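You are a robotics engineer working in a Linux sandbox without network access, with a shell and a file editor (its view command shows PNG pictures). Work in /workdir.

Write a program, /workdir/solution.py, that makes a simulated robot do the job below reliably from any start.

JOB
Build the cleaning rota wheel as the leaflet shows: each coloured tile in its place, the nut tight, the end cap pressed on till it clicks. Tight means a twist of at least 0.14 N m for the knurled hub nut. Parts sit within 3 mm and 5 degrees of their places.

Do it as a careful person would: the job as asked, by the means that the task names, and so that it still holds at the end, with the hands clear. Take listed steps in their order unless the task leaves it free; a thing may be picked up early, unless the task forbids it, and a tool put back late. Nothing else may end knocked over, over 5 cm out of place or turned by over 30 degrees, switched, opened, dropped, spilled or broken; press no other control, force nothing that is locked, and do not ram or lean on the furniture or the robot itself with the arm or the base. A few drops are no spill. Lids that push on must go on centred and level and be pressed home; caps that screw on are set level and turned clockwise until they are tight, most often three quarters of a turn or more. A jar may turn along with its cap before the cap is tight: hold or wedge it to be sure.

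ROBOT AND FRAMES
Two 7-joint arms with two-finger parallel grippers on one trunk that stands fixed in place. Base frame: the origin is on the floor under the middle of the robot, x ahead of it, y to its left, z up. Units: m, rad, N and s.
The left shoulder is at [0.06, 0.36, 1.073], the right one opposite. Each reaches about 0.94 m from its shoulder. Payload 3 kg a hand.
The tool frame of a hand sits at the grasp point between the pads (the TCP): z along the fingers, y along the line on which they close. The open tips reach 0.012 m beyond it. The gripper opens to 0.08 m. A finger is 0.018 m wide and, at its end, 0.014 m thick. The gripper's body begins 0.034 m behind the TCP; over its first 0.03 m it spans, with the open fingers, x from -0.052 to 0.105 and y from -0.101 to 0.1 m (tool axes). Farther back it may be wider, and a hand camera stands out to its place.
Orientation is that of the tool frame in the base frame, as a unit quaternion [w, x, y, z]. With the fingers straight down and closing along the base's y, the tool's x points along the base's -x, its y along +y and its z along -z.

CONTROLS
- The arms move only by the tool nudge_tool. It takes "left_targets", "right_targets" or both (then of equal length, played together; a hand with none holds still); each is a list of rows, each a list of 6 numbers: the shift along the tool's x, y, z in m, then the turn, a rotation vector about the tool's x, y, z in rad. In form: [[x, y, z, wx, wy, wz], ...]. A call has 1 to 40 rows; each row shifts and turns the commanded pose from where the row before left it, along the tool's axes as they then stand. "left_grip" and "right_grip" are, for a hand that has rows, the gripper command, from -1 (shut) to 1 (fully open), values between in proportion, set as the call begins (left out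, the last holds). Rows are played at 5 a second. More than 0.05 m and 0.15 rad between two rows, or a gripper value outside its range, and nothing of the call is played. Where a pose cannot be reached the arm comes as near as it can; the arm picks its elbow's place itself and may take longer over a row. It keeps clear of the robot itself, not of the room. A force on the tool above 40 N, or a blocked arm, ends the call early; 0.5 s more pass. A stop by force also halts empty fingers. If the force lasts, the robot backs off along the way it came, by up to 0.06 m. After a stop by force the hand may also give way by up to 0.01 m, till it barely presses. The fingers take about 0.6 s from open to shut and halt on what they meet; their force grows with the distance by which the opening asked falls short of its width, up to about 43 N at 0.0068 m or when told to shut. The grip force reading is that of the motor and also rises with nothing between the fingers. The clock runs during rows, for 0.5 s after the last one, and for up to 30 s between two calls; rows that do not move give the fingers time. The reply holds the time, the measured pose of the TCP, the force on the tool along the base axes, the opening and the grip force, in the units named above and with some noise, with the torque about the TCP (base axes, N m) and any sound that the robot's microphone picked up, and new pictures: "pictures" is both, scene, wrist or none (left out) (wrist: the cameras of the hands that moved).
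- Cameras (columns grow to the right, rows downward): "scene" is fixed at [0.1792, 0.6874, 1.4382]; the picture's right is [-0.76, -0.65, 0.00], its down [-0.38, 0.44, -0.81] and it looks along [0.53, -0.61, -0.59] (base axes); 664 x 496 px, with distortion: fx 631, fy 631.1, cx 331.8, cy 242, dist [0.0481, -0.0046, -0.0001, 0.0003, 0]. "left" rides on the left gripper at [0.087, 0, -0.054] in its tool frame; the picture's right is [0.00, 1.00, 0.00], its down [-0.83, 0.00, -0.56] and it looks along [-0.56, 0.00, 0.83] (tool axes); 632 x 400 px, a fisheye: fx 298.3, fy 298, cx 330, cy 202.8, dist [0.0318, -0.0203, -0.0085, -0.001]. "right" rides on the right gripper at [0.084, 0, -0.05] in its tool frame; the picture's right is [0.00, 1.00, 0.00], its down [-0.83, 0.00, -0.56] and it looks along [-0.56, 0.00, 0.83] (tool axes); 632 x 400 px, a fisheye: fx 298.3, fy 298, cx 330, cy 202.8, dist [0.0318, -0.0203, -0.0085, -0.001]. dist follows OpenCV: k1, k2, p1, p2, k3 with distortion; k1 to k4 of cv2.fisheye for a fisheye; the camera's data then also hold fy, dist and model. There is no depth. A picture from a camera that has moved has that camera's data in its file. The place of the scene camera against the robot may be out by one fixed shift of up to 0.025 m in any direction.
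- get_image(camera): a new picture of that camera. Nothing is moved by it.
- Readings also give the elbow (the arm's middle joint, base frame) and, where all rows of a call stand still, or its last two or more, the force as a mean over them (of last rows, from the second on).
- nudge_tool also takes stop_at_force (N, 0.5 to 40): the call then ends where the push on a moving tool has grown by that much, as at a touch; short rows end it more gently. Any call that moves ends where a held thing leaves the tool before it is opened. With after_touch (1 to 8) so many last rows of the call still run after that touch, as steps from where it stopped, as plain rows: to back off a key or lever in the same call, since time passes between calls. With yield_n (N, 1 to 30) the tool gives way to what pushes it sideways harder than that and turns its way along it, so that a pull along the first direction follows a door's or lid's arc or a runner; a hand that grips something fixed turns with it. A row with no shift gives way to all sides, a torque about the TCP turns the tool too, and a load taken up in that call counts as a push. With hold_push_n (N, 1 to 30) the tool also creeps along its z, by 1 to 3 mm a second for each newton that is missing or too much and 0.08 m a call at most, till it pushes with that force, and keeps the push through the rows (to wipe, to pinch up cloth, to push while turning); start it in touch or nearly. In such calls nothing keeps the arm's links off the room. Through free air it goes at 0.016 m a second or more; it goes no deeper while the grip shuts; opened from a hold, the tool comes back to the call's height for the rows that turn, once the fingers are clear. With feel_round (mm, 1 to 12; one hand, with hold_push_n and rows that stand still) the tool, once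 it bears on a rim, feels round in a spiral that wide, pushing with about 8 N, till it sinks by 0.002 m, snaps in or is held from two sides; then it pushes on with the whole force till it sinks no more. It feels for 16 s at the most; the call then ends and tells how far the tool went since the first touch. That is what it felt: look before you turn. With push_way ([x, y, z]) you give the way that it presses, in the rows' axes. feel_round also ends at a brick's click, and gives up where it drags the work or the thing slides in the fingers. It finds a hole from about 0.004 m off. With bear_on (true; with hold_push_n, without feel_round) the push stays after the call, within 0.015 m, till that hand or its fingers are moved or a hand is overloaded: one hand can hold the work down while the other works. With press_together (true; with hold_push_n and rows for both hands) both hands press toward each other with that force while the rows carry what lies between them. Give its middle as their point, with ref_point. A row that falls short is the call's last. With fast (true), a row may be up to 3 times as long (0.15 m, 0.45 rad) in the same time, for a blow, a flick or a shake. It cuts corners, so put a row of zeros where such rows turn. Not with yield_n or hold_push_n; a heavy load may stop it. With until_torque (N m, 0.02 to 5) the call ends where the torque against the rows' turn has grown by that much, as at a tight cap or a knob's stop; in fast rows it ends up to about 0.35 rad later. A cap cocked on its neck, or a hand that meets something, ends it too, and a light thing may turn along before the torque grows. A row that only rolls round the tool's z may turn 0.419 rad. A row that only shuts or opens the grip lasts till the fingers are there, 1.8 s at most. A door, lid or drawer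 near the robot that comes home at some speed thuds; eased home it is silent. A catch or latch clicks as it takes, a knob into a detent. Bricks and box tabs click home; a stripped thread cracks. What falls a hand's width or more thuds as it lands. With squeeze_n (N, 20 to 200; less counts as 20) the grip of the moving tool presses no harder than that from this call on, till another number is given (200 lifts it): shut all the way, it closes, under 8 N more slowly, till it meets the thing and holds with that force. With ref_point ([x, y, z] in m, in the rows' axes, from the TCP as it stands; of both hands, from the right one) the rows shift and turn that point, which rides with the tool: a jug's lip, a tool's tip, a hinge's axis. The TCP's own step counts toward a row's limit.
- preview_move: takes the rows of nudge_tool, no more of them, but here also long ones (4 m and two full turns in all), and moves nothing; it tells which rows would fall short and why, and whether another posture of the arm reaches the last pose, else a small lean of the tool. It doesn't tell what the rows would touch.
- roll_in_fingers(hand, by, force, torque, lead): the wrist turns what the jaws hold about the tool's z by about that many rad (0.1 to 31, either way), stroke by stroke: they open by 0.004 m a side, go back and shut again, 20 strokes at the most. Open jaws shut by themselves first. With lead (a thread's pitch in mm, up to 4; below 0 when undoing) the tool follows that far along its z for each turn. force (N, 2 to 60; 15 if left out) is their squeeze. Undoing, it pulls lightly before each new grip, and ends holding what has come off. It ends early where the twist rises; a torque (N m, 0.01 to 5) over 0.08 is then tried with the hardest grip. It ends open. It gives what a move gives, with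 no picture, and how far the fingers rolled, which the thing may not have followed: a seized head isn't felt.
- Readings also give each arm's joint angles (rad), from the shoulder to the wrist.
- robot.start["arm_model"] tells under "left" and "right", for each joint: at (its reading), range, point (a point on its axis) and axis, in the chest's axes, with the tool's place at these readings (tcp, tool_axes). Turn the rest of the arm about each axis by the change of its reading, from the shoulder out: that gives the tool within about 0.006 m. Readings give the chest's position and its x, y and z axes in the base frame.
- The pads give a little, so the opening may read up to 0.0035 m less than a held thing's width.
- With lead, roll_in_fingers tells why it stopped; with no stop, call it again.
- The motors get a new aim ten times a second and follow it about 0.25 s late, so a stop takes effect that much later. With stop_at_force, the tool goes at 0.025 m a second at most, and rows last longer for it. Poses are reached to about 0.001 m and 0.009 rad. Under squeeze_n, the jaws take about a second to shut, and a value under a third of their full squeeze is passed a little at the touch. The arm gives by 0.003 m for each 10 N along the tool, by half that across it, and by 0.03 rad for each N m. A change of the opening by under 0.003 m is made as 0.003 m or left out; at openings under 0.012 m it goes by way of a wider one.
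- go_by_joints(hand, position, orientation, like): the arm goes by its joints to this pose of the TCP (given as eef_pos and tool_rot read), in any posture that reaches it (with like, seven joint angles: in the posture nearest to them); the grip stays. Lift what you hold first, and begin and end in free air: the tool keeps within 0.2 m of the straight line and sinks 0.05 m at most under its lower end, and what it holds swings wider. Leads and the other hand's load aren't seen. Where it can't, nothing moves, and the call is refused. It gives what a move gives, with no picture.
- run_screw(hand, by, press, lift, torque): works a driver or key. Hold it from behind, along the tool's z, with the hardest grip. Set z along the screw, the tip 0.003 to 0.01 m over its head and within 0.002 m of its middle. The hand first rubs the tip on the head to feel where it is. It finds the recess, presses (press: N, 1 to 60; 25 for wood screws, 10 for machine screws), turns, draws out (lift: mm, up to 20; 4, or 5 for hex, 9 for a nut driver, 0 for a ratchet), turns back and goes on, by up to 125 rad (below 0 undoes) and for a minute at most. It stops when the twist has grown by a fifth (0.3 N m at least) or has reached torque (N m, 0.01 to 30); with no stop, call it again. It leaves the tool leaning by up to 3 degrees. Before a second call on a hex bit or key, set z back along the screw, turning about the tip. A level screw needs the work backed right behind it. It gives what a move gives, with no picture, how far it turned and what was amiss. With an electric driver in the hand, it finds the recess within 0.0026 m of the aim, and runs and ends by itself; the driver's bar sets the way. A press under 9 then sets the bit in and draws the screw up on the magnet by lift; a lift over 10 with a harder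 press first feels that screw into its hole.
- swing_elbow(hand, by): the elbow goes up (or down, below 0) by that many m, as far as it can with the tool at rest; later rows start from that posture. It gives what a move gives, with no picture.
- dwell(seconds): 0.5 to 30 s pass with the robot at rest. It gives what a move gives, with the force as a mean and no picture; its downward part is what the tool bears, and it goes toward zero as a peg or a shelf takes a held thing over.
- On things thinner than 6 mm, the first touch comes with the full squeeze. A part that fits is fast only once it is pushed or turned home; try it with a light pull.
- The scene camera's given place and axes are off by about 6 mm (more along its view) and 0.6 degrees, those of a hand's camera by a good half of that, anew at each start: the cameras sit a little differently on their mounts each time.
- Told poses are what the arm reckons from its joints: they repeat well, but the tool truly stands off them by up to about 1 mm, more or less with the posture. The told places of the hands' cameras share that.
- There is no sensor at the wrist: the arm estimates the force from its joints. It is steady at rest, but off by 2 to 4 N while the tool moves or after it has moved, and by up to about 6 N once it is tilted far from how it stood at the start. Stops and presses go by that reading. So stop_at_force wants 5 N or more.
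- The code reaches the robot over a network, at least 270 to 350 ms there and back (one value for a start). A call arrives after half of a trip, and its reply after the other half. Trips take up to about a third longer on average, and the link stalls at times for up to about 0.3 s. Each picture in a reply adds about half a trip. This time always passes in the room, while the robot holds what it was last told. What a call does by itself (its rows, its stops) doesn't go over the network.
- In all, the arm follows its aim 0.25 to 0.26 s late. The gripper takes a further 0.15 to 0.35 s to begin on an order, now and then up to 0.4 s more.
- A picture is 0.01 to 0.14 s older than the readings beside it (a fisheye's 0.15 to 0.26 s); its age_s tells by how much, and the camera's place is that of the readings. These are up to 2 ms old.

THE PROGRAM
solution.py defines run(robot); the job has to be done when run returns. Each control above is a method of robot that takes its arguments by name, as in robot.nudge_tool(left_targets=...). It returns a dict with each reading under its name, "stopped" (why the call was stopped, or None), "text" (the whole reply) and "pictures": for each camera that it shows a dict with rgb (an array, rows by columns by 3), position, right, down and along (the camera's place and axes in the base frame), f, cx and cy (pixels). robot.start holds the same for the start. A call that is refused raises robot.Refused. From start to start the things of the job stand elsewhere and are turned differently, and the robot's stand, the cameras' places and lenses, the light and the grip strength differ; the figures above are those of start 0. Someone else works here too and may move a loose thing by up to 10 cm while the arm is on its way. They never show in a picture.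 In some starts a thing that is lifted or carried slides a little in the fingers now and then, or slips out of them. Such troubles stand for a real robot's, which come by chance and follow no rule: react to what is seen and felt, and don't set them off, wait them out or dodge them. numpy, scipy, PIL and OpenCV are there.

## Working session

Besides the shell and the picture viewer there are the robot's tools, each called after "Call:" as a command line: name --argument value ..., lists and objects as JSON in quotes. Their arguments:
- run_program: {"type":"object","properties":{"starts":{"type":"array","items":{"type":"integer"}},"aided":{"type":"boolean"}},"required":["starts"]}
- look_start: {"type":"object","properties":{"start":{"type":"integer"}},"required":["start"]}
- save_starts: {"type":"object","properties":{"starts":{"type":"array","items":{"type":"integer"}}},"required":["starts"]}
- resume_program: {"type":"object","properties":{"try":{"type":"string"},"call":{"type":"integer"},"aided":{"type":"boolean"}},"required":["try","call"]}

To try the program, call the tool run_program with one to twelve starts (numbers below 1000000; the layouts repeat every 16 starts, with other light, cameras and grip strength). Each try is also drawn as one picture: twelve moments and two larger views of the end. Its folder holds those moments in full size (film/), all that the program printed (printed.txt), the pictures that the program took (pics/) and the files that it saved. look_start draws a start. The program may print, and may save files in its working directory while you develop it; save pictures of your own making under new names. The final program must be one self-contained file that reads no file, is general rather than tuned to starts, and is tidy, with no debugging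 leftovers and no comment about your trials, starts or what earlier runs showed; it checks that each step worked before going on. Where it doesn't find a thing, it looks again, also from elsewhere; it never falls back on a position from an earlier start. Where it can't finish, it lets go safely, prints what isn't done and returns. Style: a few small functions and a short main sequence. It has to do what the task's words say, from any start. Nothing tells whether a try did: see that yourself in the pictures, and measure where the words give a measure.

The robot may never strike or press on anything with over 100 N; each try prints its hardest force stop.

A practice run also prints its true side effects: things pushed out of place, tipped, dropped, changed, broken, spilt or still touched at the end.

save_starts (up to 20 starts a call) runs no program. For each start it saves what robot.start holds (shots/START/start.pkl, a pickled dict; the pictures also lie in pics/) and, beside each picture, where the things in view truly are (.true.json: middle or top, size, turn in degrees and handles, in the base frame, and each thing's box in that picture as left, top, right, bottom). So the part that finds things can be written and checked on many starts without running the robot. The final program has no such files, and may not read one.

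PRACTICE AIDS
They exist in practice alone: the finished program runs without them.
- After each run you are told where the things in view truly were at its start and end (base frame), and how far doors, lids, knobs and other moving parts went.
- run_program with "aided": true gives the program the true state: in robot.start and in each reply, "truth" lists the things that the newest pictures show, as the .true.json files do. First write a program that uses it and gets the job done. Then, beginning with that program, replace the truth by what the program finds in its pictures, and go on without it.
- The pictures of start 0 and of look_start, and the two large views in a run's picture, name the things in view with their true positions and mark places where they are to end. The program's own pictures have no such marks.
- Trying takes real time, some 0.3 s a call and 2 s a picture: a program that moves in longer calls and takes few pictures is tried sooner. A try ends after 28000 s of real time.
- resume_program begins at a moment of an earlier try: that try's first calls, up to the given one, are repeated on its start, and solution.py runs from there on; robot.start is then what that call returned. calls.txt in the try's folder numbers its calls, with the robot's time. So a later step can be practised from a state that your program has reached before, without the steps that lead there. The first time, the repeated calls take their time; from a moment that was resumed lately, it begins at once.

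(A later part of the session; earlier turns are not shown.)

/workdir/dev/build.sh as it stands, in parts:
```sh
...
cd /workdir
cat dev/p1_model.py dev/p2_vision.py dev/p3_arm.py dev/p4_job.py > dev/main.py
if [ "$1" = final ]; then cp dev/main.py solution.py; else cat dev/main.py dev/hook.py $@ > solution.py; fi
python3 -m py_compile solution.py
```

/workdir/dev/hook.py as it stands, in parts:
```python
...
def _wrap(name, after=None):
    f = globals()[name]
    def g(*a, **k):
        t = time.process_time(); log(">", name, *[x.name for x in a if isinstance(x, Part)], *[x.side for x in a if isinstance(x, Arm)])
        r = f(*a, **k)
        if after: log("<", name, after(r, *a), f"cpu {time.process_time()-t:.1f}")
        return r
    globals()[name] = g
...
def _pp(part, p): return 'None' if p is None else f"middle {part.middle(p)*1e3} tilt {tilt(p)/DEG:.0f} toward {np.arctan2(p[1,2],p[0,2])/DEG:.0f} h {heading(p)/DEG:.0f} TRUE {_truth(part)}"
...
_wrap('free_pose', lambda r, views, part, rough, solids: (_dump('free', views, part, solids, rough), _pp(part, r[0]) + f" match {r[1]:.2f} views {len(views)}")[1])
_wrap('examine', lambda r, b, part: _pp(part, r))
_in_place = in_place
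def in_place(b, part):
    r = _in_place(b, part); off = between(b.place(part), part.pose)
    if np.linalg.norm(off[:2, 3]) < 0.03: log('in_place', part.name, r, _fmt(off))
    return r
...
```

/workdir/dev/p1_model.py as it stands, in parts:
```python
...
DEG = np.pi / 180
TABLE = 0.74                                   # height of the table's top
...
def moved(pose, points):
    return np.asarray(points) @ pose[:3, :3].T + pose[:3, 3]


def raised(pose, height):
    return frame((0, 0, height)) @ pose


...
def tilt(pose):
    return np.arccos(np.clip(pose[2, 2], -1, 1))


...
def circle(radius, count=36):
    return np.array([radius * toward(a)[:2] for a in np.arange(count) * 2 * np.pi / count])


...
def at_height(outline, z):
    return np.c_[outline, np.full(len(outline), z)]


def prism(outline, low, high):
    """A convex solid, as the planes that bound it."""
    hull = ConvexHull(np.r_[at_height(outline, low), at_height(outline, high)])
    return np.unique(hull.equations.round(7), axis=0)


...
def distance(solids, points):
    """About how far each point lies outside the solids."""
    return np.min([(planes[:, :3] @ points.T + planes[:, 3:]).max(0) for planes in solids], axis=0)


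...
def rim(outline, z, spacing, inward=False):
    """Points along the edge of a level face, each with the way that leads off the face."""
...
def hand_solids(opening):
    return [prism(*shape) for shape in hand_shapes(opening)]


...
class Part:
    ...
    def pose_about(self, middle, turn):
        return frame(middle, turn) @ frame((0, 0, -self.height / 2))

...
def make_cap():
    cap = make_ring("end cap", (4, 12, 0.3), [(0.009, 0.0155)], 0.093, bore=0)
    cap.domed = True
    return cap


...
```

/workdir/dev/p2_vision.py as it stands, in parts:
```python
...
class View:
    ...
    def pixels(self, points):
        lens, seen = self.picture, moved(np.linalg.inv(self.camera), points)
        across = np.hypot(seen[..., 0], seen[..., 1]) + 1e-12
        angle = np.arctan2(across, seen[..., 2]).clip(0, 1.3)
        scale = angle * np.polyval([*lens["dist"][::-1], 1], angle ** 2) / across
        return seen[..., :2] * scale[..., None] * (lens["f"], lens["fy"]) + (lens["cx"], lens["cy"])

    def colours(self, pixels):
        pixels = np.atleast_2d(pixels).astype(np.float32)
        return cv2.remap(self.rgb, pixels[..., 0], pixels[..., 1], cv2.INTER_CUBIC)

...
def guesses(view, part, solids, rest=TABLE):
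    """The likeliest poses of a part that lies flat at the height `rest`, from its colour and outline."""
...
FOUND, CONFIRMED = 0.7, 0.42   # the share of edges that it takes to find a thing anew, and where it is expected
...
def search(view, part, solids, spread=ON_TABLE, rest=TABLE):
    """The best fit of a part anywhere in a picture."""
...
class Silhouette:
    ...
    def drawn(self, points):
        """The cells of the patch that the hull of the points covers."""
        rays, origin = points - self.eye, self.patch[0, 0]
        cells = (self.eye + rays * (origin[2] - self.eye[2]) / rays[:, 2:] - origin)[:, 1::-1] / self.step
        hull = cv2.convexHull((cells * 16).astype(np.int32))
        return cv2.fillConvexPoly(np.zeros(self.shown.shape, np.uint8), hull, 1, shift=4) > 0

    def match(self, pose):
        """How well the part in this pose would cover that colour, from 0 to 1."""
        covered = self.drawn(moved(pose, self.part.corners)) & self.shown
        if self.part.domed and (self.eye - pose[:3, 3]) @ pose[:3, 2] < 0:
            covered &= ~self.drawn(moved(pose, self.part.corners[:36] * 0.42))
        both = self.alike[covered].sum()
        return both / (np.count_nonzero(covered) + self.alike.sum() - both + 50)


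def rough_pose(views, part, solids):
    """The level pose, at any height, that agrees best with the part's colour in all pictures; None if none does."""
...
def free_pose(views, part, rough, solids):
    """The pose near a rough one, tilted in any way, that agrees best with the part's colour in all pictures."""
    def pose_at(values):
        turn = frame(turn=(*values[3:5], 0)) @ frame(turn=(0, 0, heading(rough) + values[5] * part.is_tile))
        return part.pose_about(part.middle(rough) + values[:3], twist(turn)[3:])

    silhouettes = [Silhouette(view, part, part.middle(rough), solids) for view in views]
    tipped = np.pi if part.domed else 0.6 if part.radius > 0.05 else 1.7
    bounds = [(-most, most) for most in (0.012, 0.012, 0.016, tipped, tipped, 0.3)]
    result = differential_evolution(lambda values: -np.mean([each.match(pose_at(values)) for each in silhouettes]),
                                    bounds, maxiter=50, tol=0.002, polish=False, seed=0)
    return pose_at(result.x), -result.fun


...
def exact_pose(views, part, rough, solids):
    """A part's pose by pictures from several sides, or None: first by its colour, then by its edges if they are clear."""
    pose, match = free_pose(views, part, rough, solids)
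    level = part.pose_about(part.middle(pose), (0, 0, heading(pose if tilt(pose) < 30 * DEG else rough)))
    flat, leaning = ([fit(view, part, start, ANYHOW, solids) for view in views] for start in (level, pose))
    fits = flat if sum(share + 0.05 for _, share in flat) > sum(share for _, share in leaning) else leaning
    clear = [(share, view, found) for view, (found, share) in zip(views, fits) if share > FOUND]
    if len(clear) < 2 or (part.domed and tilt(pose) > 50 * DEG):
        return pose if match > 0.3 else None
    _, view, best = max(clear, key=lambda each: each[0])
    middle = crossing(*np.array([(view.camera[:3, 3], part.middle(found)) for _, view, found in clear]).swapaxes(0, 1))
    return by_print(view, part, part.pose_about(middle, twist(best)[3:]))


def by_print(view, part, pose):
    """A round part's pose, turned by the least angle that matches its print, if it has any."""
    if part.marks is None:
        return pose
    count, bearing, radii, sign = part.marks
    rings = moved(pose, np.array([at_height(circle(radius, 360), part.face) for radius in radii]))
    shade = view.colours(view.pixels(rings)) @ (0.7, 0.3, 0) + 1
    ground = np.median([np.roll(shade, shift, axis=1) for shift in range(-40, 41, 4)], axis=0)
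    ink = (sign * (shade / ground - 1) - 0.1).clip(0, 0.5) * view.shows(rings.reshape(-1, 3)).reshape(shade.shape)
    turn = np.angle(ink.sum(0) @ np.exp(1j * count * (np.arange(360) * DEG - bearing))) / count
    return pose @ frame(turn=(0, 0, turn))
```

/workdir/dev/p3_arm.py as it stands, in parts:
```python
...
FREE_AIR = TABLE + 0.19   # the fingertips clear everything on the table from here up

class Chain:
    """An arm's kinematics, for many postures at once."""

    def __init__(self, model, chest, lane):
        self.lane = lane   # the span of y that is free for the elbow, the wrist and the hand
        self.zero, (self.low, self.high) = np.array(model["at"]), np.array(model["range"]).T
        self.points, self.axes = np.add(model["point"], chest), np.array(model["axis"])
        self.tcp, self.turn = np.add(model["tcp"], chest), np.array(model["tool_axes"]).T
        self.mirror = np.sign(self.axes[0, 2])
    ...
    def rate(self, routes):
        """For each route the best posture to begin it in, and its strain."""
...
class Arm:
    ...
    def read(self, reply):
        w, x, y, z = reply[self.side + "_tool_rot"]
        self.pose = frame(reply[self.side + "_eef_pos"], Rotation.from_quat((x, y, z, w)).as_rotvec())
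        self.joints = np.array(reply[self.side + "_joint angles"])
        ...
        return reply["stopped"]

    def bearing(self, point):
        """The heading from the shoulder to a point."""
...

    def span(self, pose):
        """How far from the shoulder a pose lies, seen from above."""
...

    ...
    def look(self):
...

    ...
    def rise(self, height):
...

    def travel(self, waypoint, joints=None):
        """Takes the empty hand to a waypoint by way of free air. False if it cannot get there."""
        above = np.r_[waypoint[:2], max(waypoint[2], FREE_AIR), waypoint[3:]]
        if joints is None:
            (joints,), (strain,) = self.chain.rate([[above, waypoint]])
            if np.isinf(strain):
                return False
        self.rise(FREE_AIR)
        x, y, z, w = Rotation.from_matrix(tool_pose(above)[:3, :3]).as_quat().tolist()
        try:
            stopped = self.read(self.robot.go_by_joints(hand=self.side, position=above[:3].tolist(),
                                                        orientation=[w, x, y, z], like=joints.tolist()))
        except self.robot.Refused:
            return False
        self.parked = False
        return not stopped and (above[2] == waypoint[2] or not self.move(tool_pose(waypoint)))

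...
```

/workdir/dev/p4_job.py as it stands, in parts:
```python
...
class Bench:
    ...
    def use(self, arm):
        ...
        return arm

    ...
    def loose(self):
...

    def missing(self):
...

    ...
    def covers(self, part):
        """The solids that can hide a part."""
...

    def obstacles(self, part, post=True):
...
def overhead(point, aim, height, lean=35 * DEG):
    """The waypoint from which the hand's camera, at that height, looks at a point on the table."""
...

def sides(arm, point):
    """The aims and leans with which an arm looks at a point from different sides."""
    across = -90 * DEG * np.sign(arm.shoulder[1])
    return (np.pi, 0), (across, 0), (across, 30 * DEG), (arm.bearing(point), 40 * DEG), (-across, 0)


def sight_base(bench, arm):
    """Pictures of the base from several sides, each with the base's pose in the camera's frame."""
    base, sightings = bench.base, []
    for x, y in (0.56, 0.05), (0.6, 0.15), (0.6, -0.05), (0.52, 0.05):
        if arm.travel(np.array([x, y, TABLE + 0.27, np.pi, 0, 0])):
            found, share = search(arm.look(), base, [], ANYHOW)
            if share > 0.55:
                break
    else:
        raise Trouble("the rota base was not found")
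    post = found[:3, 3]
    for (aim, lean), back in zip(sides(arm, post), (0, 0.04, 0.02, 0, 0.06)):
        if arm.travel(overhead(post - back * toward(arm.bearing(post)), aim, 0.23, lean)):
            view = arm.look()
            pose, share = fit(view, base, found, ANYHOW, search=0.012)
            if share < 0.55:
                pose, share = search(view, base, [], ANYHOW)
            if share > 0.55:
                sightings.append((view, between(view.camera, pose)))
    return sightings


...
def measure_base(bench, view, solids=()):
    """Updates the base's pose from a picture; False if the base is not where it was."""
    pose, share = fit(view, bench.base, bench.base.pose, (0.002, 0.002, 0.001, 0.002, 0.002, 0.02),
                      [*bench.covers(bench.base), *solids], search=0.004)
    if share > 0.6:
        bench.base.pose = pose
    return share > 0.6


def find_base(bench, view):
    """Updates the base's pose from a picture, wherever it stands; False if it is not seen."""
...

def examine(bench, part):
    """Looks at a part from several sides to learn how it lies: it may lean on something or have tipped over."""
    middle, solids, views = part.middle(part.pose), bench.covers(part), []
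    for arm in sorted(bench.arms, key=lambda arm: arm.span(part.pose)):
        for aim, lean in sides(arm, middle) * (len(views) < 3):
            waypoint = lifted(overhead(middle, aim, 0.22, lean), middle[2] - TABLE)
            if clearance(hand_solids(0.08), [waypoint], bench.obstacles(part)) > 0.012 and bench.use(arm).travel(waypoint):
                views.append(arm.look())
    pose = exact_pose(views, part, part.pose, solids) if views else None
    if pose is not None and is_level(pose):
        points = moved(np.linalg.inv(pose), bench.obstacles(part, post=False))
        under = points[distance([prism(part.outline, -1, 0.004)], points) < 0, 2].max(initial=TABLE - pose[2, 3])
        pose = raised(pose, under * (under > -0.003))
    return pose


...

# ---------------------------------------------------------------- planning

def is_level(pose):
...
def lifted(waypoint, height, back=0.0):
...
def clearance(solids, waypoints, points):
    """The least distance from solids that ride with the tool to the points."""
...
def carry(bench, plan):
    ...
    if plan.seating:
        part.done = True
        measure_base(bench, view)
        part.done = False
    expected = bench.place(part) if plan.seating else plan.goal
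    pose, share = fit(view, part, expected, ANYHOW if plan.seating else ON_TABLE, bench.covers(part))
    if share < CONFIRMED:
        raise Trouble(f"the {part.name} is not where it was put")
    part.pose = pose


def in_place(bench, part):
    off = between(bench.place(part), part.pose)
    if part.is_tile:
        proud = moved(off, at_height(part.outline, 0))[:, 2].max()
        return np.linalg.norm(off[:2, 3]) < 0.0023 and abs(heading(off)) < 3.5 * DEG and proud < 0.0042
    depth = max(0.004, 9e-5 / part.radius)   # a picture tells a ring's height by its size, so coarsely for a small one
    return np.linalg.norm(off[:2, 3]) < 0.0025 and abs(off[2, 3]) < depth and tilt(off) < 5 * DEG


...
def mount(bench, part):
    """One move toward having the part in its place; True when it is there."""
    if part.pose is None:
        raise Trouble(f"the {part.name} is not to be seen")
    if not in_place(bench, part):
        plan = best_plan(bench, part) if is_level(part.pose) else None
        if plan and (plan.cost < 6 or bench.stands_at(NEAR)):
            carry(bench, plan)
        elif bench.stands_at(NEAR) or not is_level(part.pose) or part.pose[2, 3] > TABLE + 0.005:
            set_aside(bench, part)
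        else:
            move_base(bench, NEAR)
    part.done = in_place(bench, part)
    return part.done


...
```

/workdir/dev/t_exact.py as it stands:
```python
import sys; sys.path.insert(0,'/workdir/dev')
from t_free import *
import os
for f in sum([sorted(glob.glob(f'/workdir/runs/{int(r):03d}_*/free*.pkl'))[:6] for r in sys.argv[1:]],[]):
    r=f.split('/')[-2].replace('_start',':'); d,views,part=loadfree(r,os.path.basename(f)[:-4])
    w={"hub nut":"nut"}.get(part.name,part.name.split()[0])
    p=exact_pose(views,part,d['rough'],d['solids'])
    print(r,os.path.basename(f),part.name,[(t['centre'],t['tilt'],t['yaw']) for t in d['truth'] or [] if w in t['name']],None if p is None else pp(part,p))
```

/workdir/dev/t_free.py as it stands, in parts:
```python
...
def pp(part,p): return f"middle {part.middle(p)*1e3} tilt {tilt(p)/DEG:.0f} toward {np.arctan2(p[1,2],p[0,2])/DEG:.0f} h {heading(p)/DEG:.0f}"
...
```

```bash
cd /workdir; for s in 0 15; do echo ==== $s; grep -h "FLIP\|flip\|after survey\|LAID\|PRINT\|< free\|< exam\|< rough\|< plan_aside\|not where\|roll_\|< tighten\|in_place hub" runs/021_start$s/log.txt | cut -c1-230; done; grep -B12 -A3 "PRINT the base" runs/021_start15/log.txt | cut -c1-200
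```

```text
==== 0
[47] === FLIP end cap
[47] < plan_aside right take [ 0.58 -0.32  0.76] aim 29->29 lean -30->40 roll 6 back 0.009 open 0.034 lift 0.04 seating False goal [0.54 0.22] cost 3.4 q [-0.02  0.42  0.15  1.88 -0.15  1.37 -3.42] cpu 0.7
[58] the end cap is not where it was put
[58] flip step 0 [([0.541, 0.217, 0.749], 90, -63.0)] [-0.86 -0.38  0.34]
[81] < free_pose middle [541.36 217.75 750.8 ] tilt 98 toward 32 h -70 TRUE [([0.541, 0.217, 0.749], 90, -63.0)] match 0.83 views 4 cpu 1.8
[81] < examine middle [541.36 217.75 750.8 ] tilt 98 toward 32 h -70 TRUE [([0.541, 0.217, 0.749], 90, -63.0)] cpu 2.1
[81] after survey middle [541.36 217.75 750.8 ] tilt 98 toward 32 h -70 TRUE [([0.541, 0.217, 0.749], 90, -63.0)]
[81] < plan_aside left take [0.55 0.22 0.76] aim 31->31 lean -22->48 roll -2 back 0.005 open 0.034 lift 0.04 seating False goal [0.54 0.22] cost 3.2 q [ 0.13  0.25  0.06  2.16  0.31  1.02 -2.61] cpu 0.8
[93] the end cap is not where it was put
[93] flip step 1 [([0.536, 0.218, 0.748], 180, -43.0)] [-0.39 -0.25 -0.89]
[122] < free_pose middle [ 759.6  -139.18  731.81] tilt 30 toward 6 h -1 TRUE [([0.536, 0.218, 0.748], 180, -43.0)] match 0.08 views 5 cpu 3.0
[122] < examine None cpu 3.2
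[122] after survey None
[122] PRINT the end cap is not to be seen; looking again
[149] < free_pose middle [536.38 218.87 751.92] tilt 11 toward -45 h 1 TRUE [([0.536, 0.218, 0.748], 180, -43.0)] match 0.81 views 4 cpu 1.4
[149] < examine middle [536.68 218.64 747.75] tilt 1 toward 170 h 1 TRUE [([0.536, 0.218, 0.748], 180, -43.0)] cpu 1.7
[149] === LAID [([0.536, 0.218, 0.748], 180, -43.0)]
==== 15
[51] PRINT the blue tile is not where it was; looking again
[73] < free_pose middle [ 651.6 -259.5  749.7] tilt 3 toward 15 h 178 TRUE [([0.652, -0.259, 0.748], 0, -92.0)] match 0.80 views 4 cpu 1.3
[73] < examine middle [ 652.53 -259.34  748.  ] tilt 1 toward -98 h 178 TRUE [([0.652, -0.259, 0.748], 0, -92.0)] cpu 1.6
[273] PRINT the base is not where it was; looking again
[281] < free_pose middle [935.53 359.97 745.27] tilt 6 toward -160 h 2 TRUE [([0.938, 0.361, 0.749], 0, -88.0)] match 0.85 views 1 cpu 0.6
[281] < examine middle [935.53 359.97 745.27] tilt 6 toward -160 h 2 TRUE [([0.938, 0.361, 0.749], 0, -88.0)] cpu 0.8
[281] < plan_aside left take [0.93 0.36 0.76] aim 1->1 lean 36->30 roll 2 back 0.003 open 0.051 lift 0.04 seating False goal [0.68 0.3 ] cost 2.6 q [-0.03  1.02  0.04  1.13 -0.2   0.36 -2.97] cpu 1.5
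[360] === FLIP hub nut
[360] < plan_aside right take [ 0.76 -0.33  0.76] aim 18->18 lean -21->48 roll -10 back 0.010 open 0.048 lift 0.07 seating False goal [0.55 0.26] cost 5.0 q [-0.1   0.94  0.35  1.04 -0.5   1.57 -3.22] cpu 0.4
[373] the hub nut is not where it was put
[373] flip step 0 [([0.567, 0.273, 0.748], 0, -84.0)] [-0.84 -0.43  0.34]
[398] < free_pose middle [570.04 268.64 740.44] tilt 6 toward 112 h 0 TRUE [([0.567, 0.273, 0.748], 0, -84.0)] match 0.62 views 4 cpu 1.2
[398] < examine middle [567.7  273.03 748.  ] tilt 1 toward 129 h 0 TRUE [([0.567, 0.273, 0.748], 0, -84.0)] cpu 1.6
[398] after survey middle [567.7  273.03 748.  ] tilt 1 toward 129 h 0 TRUE [([0.567, 0.273, 0.748], 0, -84.0)]
[398] < plan_aside left take [0.57 0.27 0.76] aim 29->29 lean -30->40 roll 6 back 0.009 open 0.048 lift 0.04 seating False goal [0.55 0.26] cost 4.3 q [-0.27  0.43  0.4   1.92  0.06  1.31 -2.55] cpu 0.7
[410] the hub nut is not where it was put
[410] flip step 1 [([0.568, 0.27, 0.748], 0, -97.0)] [-0.86 -0.38  0.34]
[434] < free_pose middle [571.45 266.09 740.98] tilt 7 toward 63 h -0 TRUE [([0.568, 0.27, 0.748], 0, -97.0)] match 0.62 views 4 cpu 1.0
[434] < examine middle [568.7  269.56 748.  ] tilt 2 toward 93 h 0 TRUE [([0.568, 0.27, 0.748], 0, -97.0)] cpu 1.3
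[434] after survey middle [568.7  269.56 748.  ] tilt 2 toward 93 h 0 TRUE [([0.568, 0.27, 0.748], 0, -97.0)]
[434] < plan_aside left take [0.57 0.27 0.76] aim 29->29 lean -30->40 roll 6 back 0.009 open 0.048 lift 0.04 seating False goal [0.55 0.26] cost 4.3 q [-0.26  0.43  0.4   1.91  0.06  1.31 -2.55] cpu 0.7
[446] the hub nut is not where it was put
[446] flip step 2 [([0.565, 0.267, 0.748], 0, -101.0)] [-0.86 -0.38  0.34]
[470] < free_pose middle [567.49 262.89 741.28] tilt 5 toward 98 h 0 TRUE [([0.565, 0.267, 0.748], 0, -101.0)] match 0.62 views 4 cpu 1.0
[470] < examine middle [565.52 267.12 748.  ] tilt 0 toward 70 h 0 TRUE [([0.565, 0.267, 0.748], 0, -101.0)] cpu 1.3
[470] after survey middle [565.52 267.12 748.  ] tilt 0 toward 70 h 0 TRUE [([0.565, 0.267, 0.748], 0, -101.0)]
[470] < plan_aside left take [0.57 0.27 0.76] aim 29->29 lean -30->40 roll 6 back 0.009 open 0.048 lift 0.04 seating False goal [0.55 0.26] cost 4.3 q [-0.26  0.42  0.39  1.93  0.07  1.3  -2.55] cpu 0.7
[482] the hub nut is not where it was put
[482] flip step 3 [([0.565, 0.269, 0.748], 0, -124.0)] [-0.86 -0.38  0.34]
[506] < free_pose middle [568.08 265.53 740.59] tilt 5 toward 89 h 0 TRUE [([0.565, 0.269, 0.748], 0, -124.0)] match 0.61 views 4 cpu 1.3
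[506] < examine middle [565.67 269.55 748.  ] tilt 1 toward -178 h 0 TRUE [([0.565, 0.269, 0.748], 0, -124.0)] cpu 1.6
[506] after survey middle [565.67 269.55 748.  ] tilt 1 toward -178 h 0 TRUE [([0.565, 0.269, 0.748], 0, -124.0)]
[525] in_place hub nut True [-0.35  0.47 -0.59] r[0.41 0.16 0.  ]
[536]   . roll_ l 0 {'by': 15, 'force': 15, 'lead': 1.25, 'torque': 0.3} t=1232.4 [0.6706, 0.049, 0.833] F [-1.5, -0.4, -2.0] op 0.0482  fingers rolled: 14.992 | strokes: 6
[537]   . roll_ l 0 {'by': 15, 'force': 15, 'lead': 1.25, 'torque': 0.3} t=1297.8 [0.6707, 0.0487, 0.8302] F [-1.0, 1.2, -1.1] op 0.0479  fingers rolled: 14.992 | strokes: 6
[538]   . roll_ l 0 {'by': 15, 'force': 15, 'lead': 1.25, 'torque': 0.3} t=1363.5 [0.6705, 0.0485, 0.8297] F [0.4, -0.3, -1.4] op 0.0474  fingers rolled: 11.17 | strokes: 6 | stopped: the twist at the wrist rose to the torque aske
[539]   . roll_ l 0 {'by': 15, 'force': 15, 'lead': 1.25, 'torque': 0.3} t=1377.1 [0.6701, 0.0482, 0.8298] F [-0.1, -0.7, -2.7] op 0.0476  fingers rolled: 0.017 | strokes: 2 | stopped: the twist at the wrist rose to the torque ask
[542] < tighten <class 'numpy.bool'> cpu 0.5
[266]   . nudge l 5 {'stop_at_force': 9} t=567.3 [0.9327, 0.3621, 0.762] F [0.3, -0.6, -1.2] op 0.0512  
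[267]   . nudge l 1 {'left_grip': -1.0} t=569.3 [0.9327, 0.3622, 0.762] F [-0.3, -1.1, -1.7] op 0.0333  
[268]   . nudge l 31  t=576.3 [0.6684, 0.0487, 0.8756] F [-0.5, -1.7, -4.5] op 0.0333  
[268] > insert
[269]   fit#107 room number wheel share=0.94 at [672.62  48.29 853.5 ] h=-7.1 tilt=0.4 change [-0.12  0.14  0.42] r[ 0.   -0.14  0.01] held [-10.75  -0.15  19.43]
[269]   fit#108 base share=0.57 at [671.23  49.44 740.14] h=-7.2 tilt=0.1 change [-0.92  0.87 -0.09] r[ 0.02 -0.05  0.13]
[269] > put_back
[270]   . nudge l 36  t=585.7 [0.9325, 0.3619, 0.7758] F [1.0, -1.9, -2.1] op 0.0333  
[271]   . nudge l 4 {'stop_at_force': 6} t=587.4 [0.9329, 0.3611, 0.7622] F [1.6, -1.8, -1.2] op 0.0333  
[272]   . nudge l 1 {'left_grip': 0.1} t=588.6 [0.9329, 0.3609, 0.7613] F [1.9, -1.2, -1.3] op 0.0443  
[273]   . nudge l 2  t=589.9 [0.9319, 0.3612, 0.8061] F [0.3, -0.5, -3.7] op 0.0443  
[273] < put_back <class 'NoneType'> cpu 0.0
[273] PRINT the base is not where it was; looking again
[273] > survey room number wheel
[274]   . nudge l 5  t=591.9 [0.9327, 0.3617, 0.9307] F [0.1, -2.0, -1.8] op 0.0443  
[275]   . go_by l 0  t=594.2 [0.7026, 0.0398, 1.0085] F [2.1, -1.5, -0.1] op 0.0443 ('q', [0.449, 0.391, 0.016, 1.871, -0.714, 0.408, -2.084]) 
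```

```bash
cd /workdir; python3 dev/t_free.py 21:0 free0149; cp /tmp/v.png /tmp/a.png; python3 dev/t_free.py 19:7 free0087; cp /tmp/v.png /tmp/b.png;  python3 dev/t_free.py 21:0 free0081; cp /tmp/v.png /tmp/c.png; python3 dev/t_free.py 19:7 free0039;  python3 -c "
import cv2,numpy as np
ims=[cv2.imread(f)[:,:1680] for f in ('/tmp/a.png','/tmp/b.png','/tmp/c.png','/tmp/v.png')]
cv2.imwrite('/tmp/v.png',np.vstack([ims[0],ims[1][:420],ims[2][:420],ims[3][:420]]))"; grep "^\[\(9[4-9]\|1[012][0-9]\)\].*fit#.*end cap" runs/021_start0/log.txt | cut -c1-120 | head
```

```text
[([0.536, 0.218, 0.748], 180, -43.0)]
rough middle [535.64 217.06 747.75] tilt 0 toward 120 h -0
middle [536.46 218.88 751.81] tilt 10 toward -47 h 0 0.8073336178667858 1.4263441562652588
[([0.73, -0.137, 0.748], 0, -20.0)]
rough middle [ 729.6  -135.98  747.7 ] tilt 0 toward 101 h 0
middle [ 729.77 -138.05  748.87] tilt 7 toward -42 h 0 0.8614609422582473 2.0801517963409424
[([0.541, 0.217, 0.749], 90, -63.0)]
rough middle [543.35 218.12 747.7 ] tilt 0 toward -167 h 0
middle [541.43 217.82 750.74] tilt 79 toward -150 h -42 0.8711070208119163 1.6476161479949951
[([0.772, -0.154, 0.749], 90, -85.0)]
rough middle [ 772.95 -153.89  747.75] tilt 0 toward -93 h 0
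middle [ 772.15 -154.65  751.06] tilt 74 toward -175 h -11 0.8550518405473314 1.7791094779968262
[96]   fit#75 end cap share=0.68 at [774.05 232.61 740.01] h=-0.0 tilt=0.0 change [2.05 2.61 0.01] r[ 0.    0.01 -0.  ]
[99]   fit#76 end cap share=0.15 at [524.24 228.54 740.01] h=-0.0 tilt=0.0 change [-5.76 -1.46  0.01] r[ 0. -0. -0.]
[99]   fit#77 end cap share=0.50 at [775.84 226.94 740.01] h=-0.0 tilt=0.0 change [ 3.84 -1.06  0.01] r[-0. -0. -0.]
[99]   fit#78 end cap share=0.53 at [543.21 207.6  739.97] h=0.0 tilt=0.0 change [ 5.21 -2.4  -0.03] r[-0. -0.  0.]
[102]   fit#79 end cap share=0.75 at [ 771.6  -135.74  740.01] h=0.0 tilt=0.0 change [-2.4  -1.74  0.01] r[ 0. -0.  0.]
[102]   fit#80 end cap share=0.40 at [ 750.2  -116.03  739.97] h=-0.0 tilt=0.0 change [-5.8   5.97 -0.03] r[-0. -0. -0.]
[122]   fit#81 end cap share=0.00 at [ 759.6  -139.18  724.06] h=-0.9 tilt=0.0 change [0. 0. 0.] r[0. 0. 0.]
[122]   fit#82 end cap share=0.76 at [ 759.   -140.16  725.78] h=-0.9 tilt=0.7 change [-0.59 -0.99  1.72] r[ 0.   -0.74 
[122]   fit#83 end cap share=0.00 at [ 759.6  -139.18  724.06] h=-0.9 tilt=0.0 change [0. 0. 0.] r[0. 0. 0.]
[122]   fit#84 end cap share=0.00 at [ 759.6  -139.18  724.06] h=-0.9 tilt=0.0 change [0. 0. 0.] r[0. 0. 0.]
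```

View /tmp/v.png

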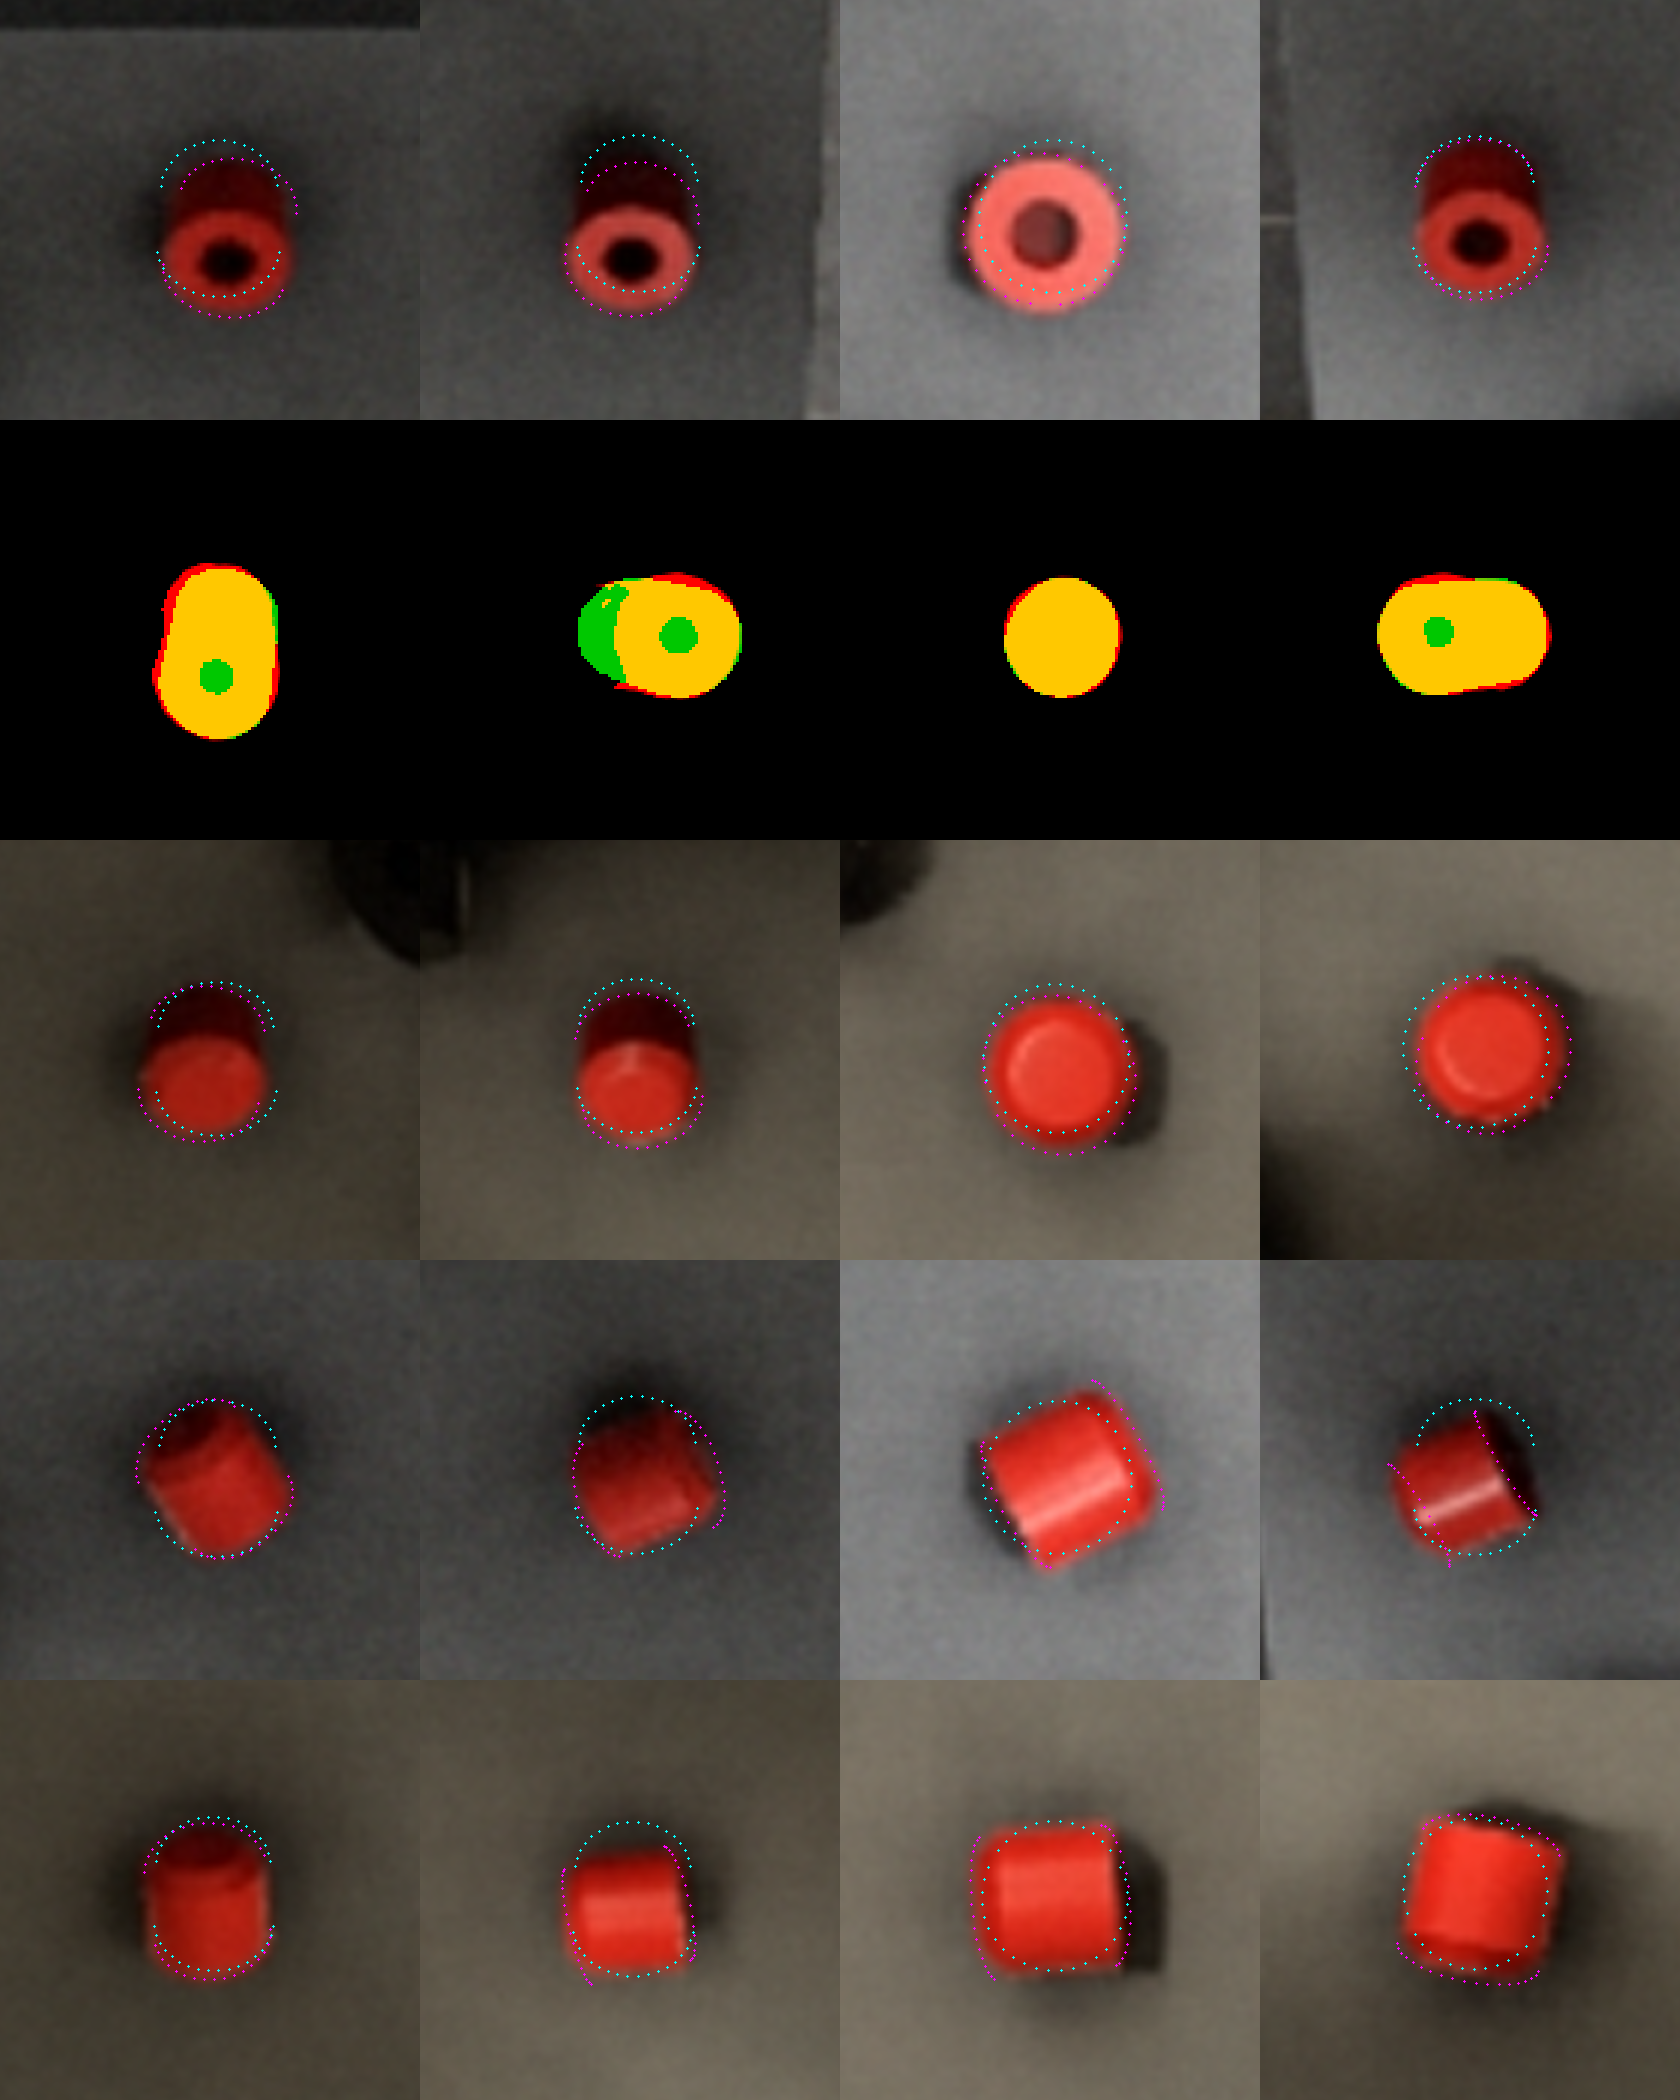

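```bash
cd /workdir; python3 - <<'EOF'
p='dev/p1_model.py'; s=open(p).read()
s=s.replace('''    cap.domed = True
''','''    cap.domed = True
    cap.corners = np.vstack([at_height(circle(radius), z) for radius, z in ((0.009, 0), (0.009, 0.0135), (0.0068, 0.0168))])
''')
open(p,'w').write(s)
p='dev/p2_vision.py'; s=open(p).read()
s=s.replace('''        if self.part.domed and (self.eye - pose[:3, 3]) @ pose[:3, 2] < 0:
            covered &= ~self.drawn(moved(pose, self.part.corners[:36] * 0.42))
''','')
s=s.replace("tipped = np.pi if part.domed else 0.6 if part.radius > 0.05 else 1.7","tipped = 0.6 if part.radius > 0.05 else 1.7")
s=s.replace("if len(clear) < 2 or (part.domed","if len(clear) < min(len(views), 2) or (part.domed")
s=s.replace('''def by_print(''','''def shows_bore(views, part, pose):
    """Whether the middle of a part's top is much darker than its rim."""
    rings = moved(pose, np.array([at_height(circle(radius, 12), part.height) for radius in (0.0015, 0.006)]))
    middle, outer = np.transpose([view.colours(view.pixels(rings)).mean((1, 2)) for view in views])
    return np.median(middle / (outer + 1)) < 0.65


def by_print(''')
open(p,'w').write(s)
p='dev/p4_job.py'; s=open(p).read()
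s=s.replace('''    if share > 0.6:
        bench.base.pose = pose
    return share > 0.6''','''    if share > 0.5:
        bench.base.pose = pose
    return share > 0.5''')
old=s[s.index('def sides('):s.index('def sight_base(')]
new='''def sides(arm, point):
    """The aims and leans with which an arm looks at a point from different sides."""
    across = -90 * DEG * np.sign(arm.shoulder[1])
    ahead = [(arm.bearing(point) + turn * DEG, 40 * DEG) for turn in (0, -45, 45)]
    return (np.pi, 0), (across, 0), (across, 30 * DEG), ahead[0], (-across, 0), *ahead[1:]


'''
s=s.replace(old,new)
old=s[s.index('def examine('):s.index('# ---------------------------------------------------------------- planning')]
new='''def look_round(bench, part):
    """Pictures of a part from several sides."""
    middle, points, views = part.middle(part.pose), bench.obstacles(part), []
    for arm in sorted(bench.arms, key=lambda arm: arm.span(part.pose)):
        for aim, lean in sides(arm, middle) if len(views) < 3 else ():
            waypoint = lifted(overhead(middle, aim, 0.22, lean), middle[2] - TABLE)
            if len(views) < 5 and clearance(hand_solids(0.08), [waypoint], points) > 0.012:
                if arm.reaches(waypoint) and bench.use(arm).travel(waypoint):
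                    views.append(arm.look())
    return views


def examine(bench, part):
    """Learns how a part lies that is roughly found: it may rest or lean on something, or have tipped over."""
    views = look_round(bench, part)
    part.pose = exact_pose(views, part, part.pose, bench.covers(part)) if views else None
    if part.pose is not None and is_level(part.pose):
        points = moved(np.linalg.inv(part.pose), bench.obstacles(part, post=False))
        gap = -points[distance([prism(part.outline, -1, 0.004)], points) < 0, 2].max(initial=TABLE - part.pose[2, 3])
        part.pose = raised(part.pose, -gap if gap < 0.003 else 0)
    if part.pose is not None and part.domed and tilt(part.pose) < 50 * DEG and shows_bore(views, part, part.pose):
        part.pose = part.pose_about(part.middle(part.pose), (3.1, 0, 0))


def survey(bench, doubtful=None):
    """Looks over the table, from one place after another, until the base and the loose parts are found."""
    base_found, views = False, []
    for part in bench.loose():
        part.pose = None
    for x, y in (0.75, 0.04), (0.75, -0.2), (0.75, 0.28), (0.62, 0.38), (0.85, 0.35), (0.82, -0.25), (0.62, -0.3):
        arm = bench.use(bench.arms[y < 0])
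        if not arm.travel(overhead((x, y), 0, 0.36)):
            continue
        views.append(arm.look())
        if len(views) == 1 or bench.leaflet.pose is None:
            bench.leaflet.pose = next(guesses(views[-1], bench.leaflet, []), bench.leaflet.pose)
        base_found = base_found or find_base(bench, views[-1])
        for part in sorted(bench.loose(), key=lambda part: -part.radius):
            if part.pose is None or distance(bench.covers(part), part.middle(part.pose)[None]) < 0.004:
                pose, share = search(views[-1], part, bench.covers(part))
                part.pose = by_print(views[-1], part, pose) if share > FOUND else None
        if base_found and not bench.missing():
            break
    for part in bench.loose():
        if part.pose is None or part is doubtful:
            part.pose = rough_pose(views, part, bench.covers(part)) if part.pose is None else part.pose
            if part.pose is not None:
                examine(bench, part)


'''
s=s.replace(old,new)
s=s.replace('''    part.pose = pose


def in_place(''','''    part.pose = pose
    if not is_level(plan.start):
        examine(bench, part)


def in_place(''')
s=s.replace('''    part.done = in_place(bench, part)
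''','''    part.done = in_place(bench, part)
''')
s=s.replace('''def in_place(bench, part):
    off =''','''def in_place(bench, part):
    if part.pose is None:
        return False
    off =''')
open(p,'w').write(s)
p='dev/p3_arm.py'; s=open(p).read()
old=s[s.index('    def travel(self'):s.index('        self.rise(FREE_AIR)')]
new='''    def posture(self, waypoint):
        """The joint angles above a waypoint from which the arm gets down to it, or None."""
        (joints,), (strain,) = self.chain.rate([[in_free_air(waypoint), waypoint]])
        return joints if np.isfinite(strain) else None

    def travel(self, waypoint, joints=None):
        """Takes the empty hand to a waypoint by way of free air. False if it cannot get there."""
        above, joints = in_free_air(waypoint), self.posture(waypoint) if joints is None else joints
        if joints is None:
            return False
'''
s=s.replace(old,new)
s=s.replace('''class Chain:''','''def in_free_air(waypoint):
    return np.r_[waypoint[:2], max(waypoint[2], FREE_AIR), waypoint[3:]]


class Chain:''')
open(p,'w').write(s)
p='dev/p4_job.py'; s=open(p).read()
s=s.replace("if arm.reaches(waypoint) and bench.use(arm)","if arm.posture(waypoint) is not None and bench.use(arm)")
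open(p,'w').write(s)
p='dev/hook.py'; s=open(p).read()
s=s.replace("_wrap('examine', lambda r, b, part: _pp(part, r))","_wrap('examine', lambda r, b, part: _pp(part, part.pose))")
s=s.replace("    r = _in_place(b, part); off","    if part.pose is None: return False\n    r = _in_place(b, part); off")
open(p,'w').write(s)
p='dev/t_exact.py'; s=open(p).read()
s=s.replace("None if p is None else pp(part,p))","None if p is None else (pp(part,p), part.domed and shows_bore(views,part,p)))")
open(p,'w').write(s)
EOF
dev/build.sh; python3 dev/t_exact.py 19 21 | cut -c1-200
```

```text
019:7 free0039.pkl end cap [([0.772, -0.154, 0.749], 90, -85.0)] ('middle [ 772.05 -154.64  751.3 ] tilt 78 toward -175 h -19', np.False_)
019:7 free0087.pkl end cap [([0.73, -0.137, 0.748], 0, -20.0)] ('middle [ 730.08 -137.73  747.7 ] tilt 1 toward -171 h 0', np.False_)
019:7 free0143.pkl end cap [([0.708, 0.003, 0.785], 0, 19.0)] ('middle [709.01   3.79 782.46] tilt 0 toward 45 h 0', np.False_)
019:7 free0193.pkl end cap [([0.723, 0.043, 0.785], 0, 19.0)] ('middle [723.78  44.36 783.  ] tilt 0 toward -123 h -0', np.False_)
019:7 free0243.pkl end cap [([0.74, 0.083, 0.785], 0, 20.0)] ('middle [739.83  84.61 782.93] tilt 1 toward -127 h -0', np.False_)
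019:7 free0275.pkl end cap [([0.74, 0.083, 0.785], 0, 20.0)] ('middle [739.69  84.67 782.76] tilt 1 toward -117 h -0', np.False_)
021:0 free0081.pkl end cap [([0.541, 0.217, 0.749], 90, -63.0)] ('middle [541.47 217.93 750.65] tilt 81 toward -150 h -45', np.False_)
021:0 free0122.pkl end cap [([0.536, 0.218, 0.748], 180, -43.0)] None
021:0 free0149.pkl end cap [([0.536, 0.218, 0.748], 180, -43.0)] ('middle [536.68 218.65 750.57] tilt 1 toward -171 h 1', np.True_)
021:15 free0073.pkl blue tile [([0.652, -0.259, 0.748], 0, -92.0)] ('middle [ 652.53 -259.34  748.43] tilt 1 toward -98 h 178', False)
021:15 free0281.pkl room number wheel [([0.938, 0.361, 0.749], 0, -88.0)] ('middle [938.3  361.52 748.18] tilt 0 toward 123 h 2', False)
021:15 free0398.pkl hub nut [([0.567, 0.273, 0.748], 0, -84.0)] ('middle [567.68 273.03 748.5 ] tilt 1 toward 122 h 0', False)
```

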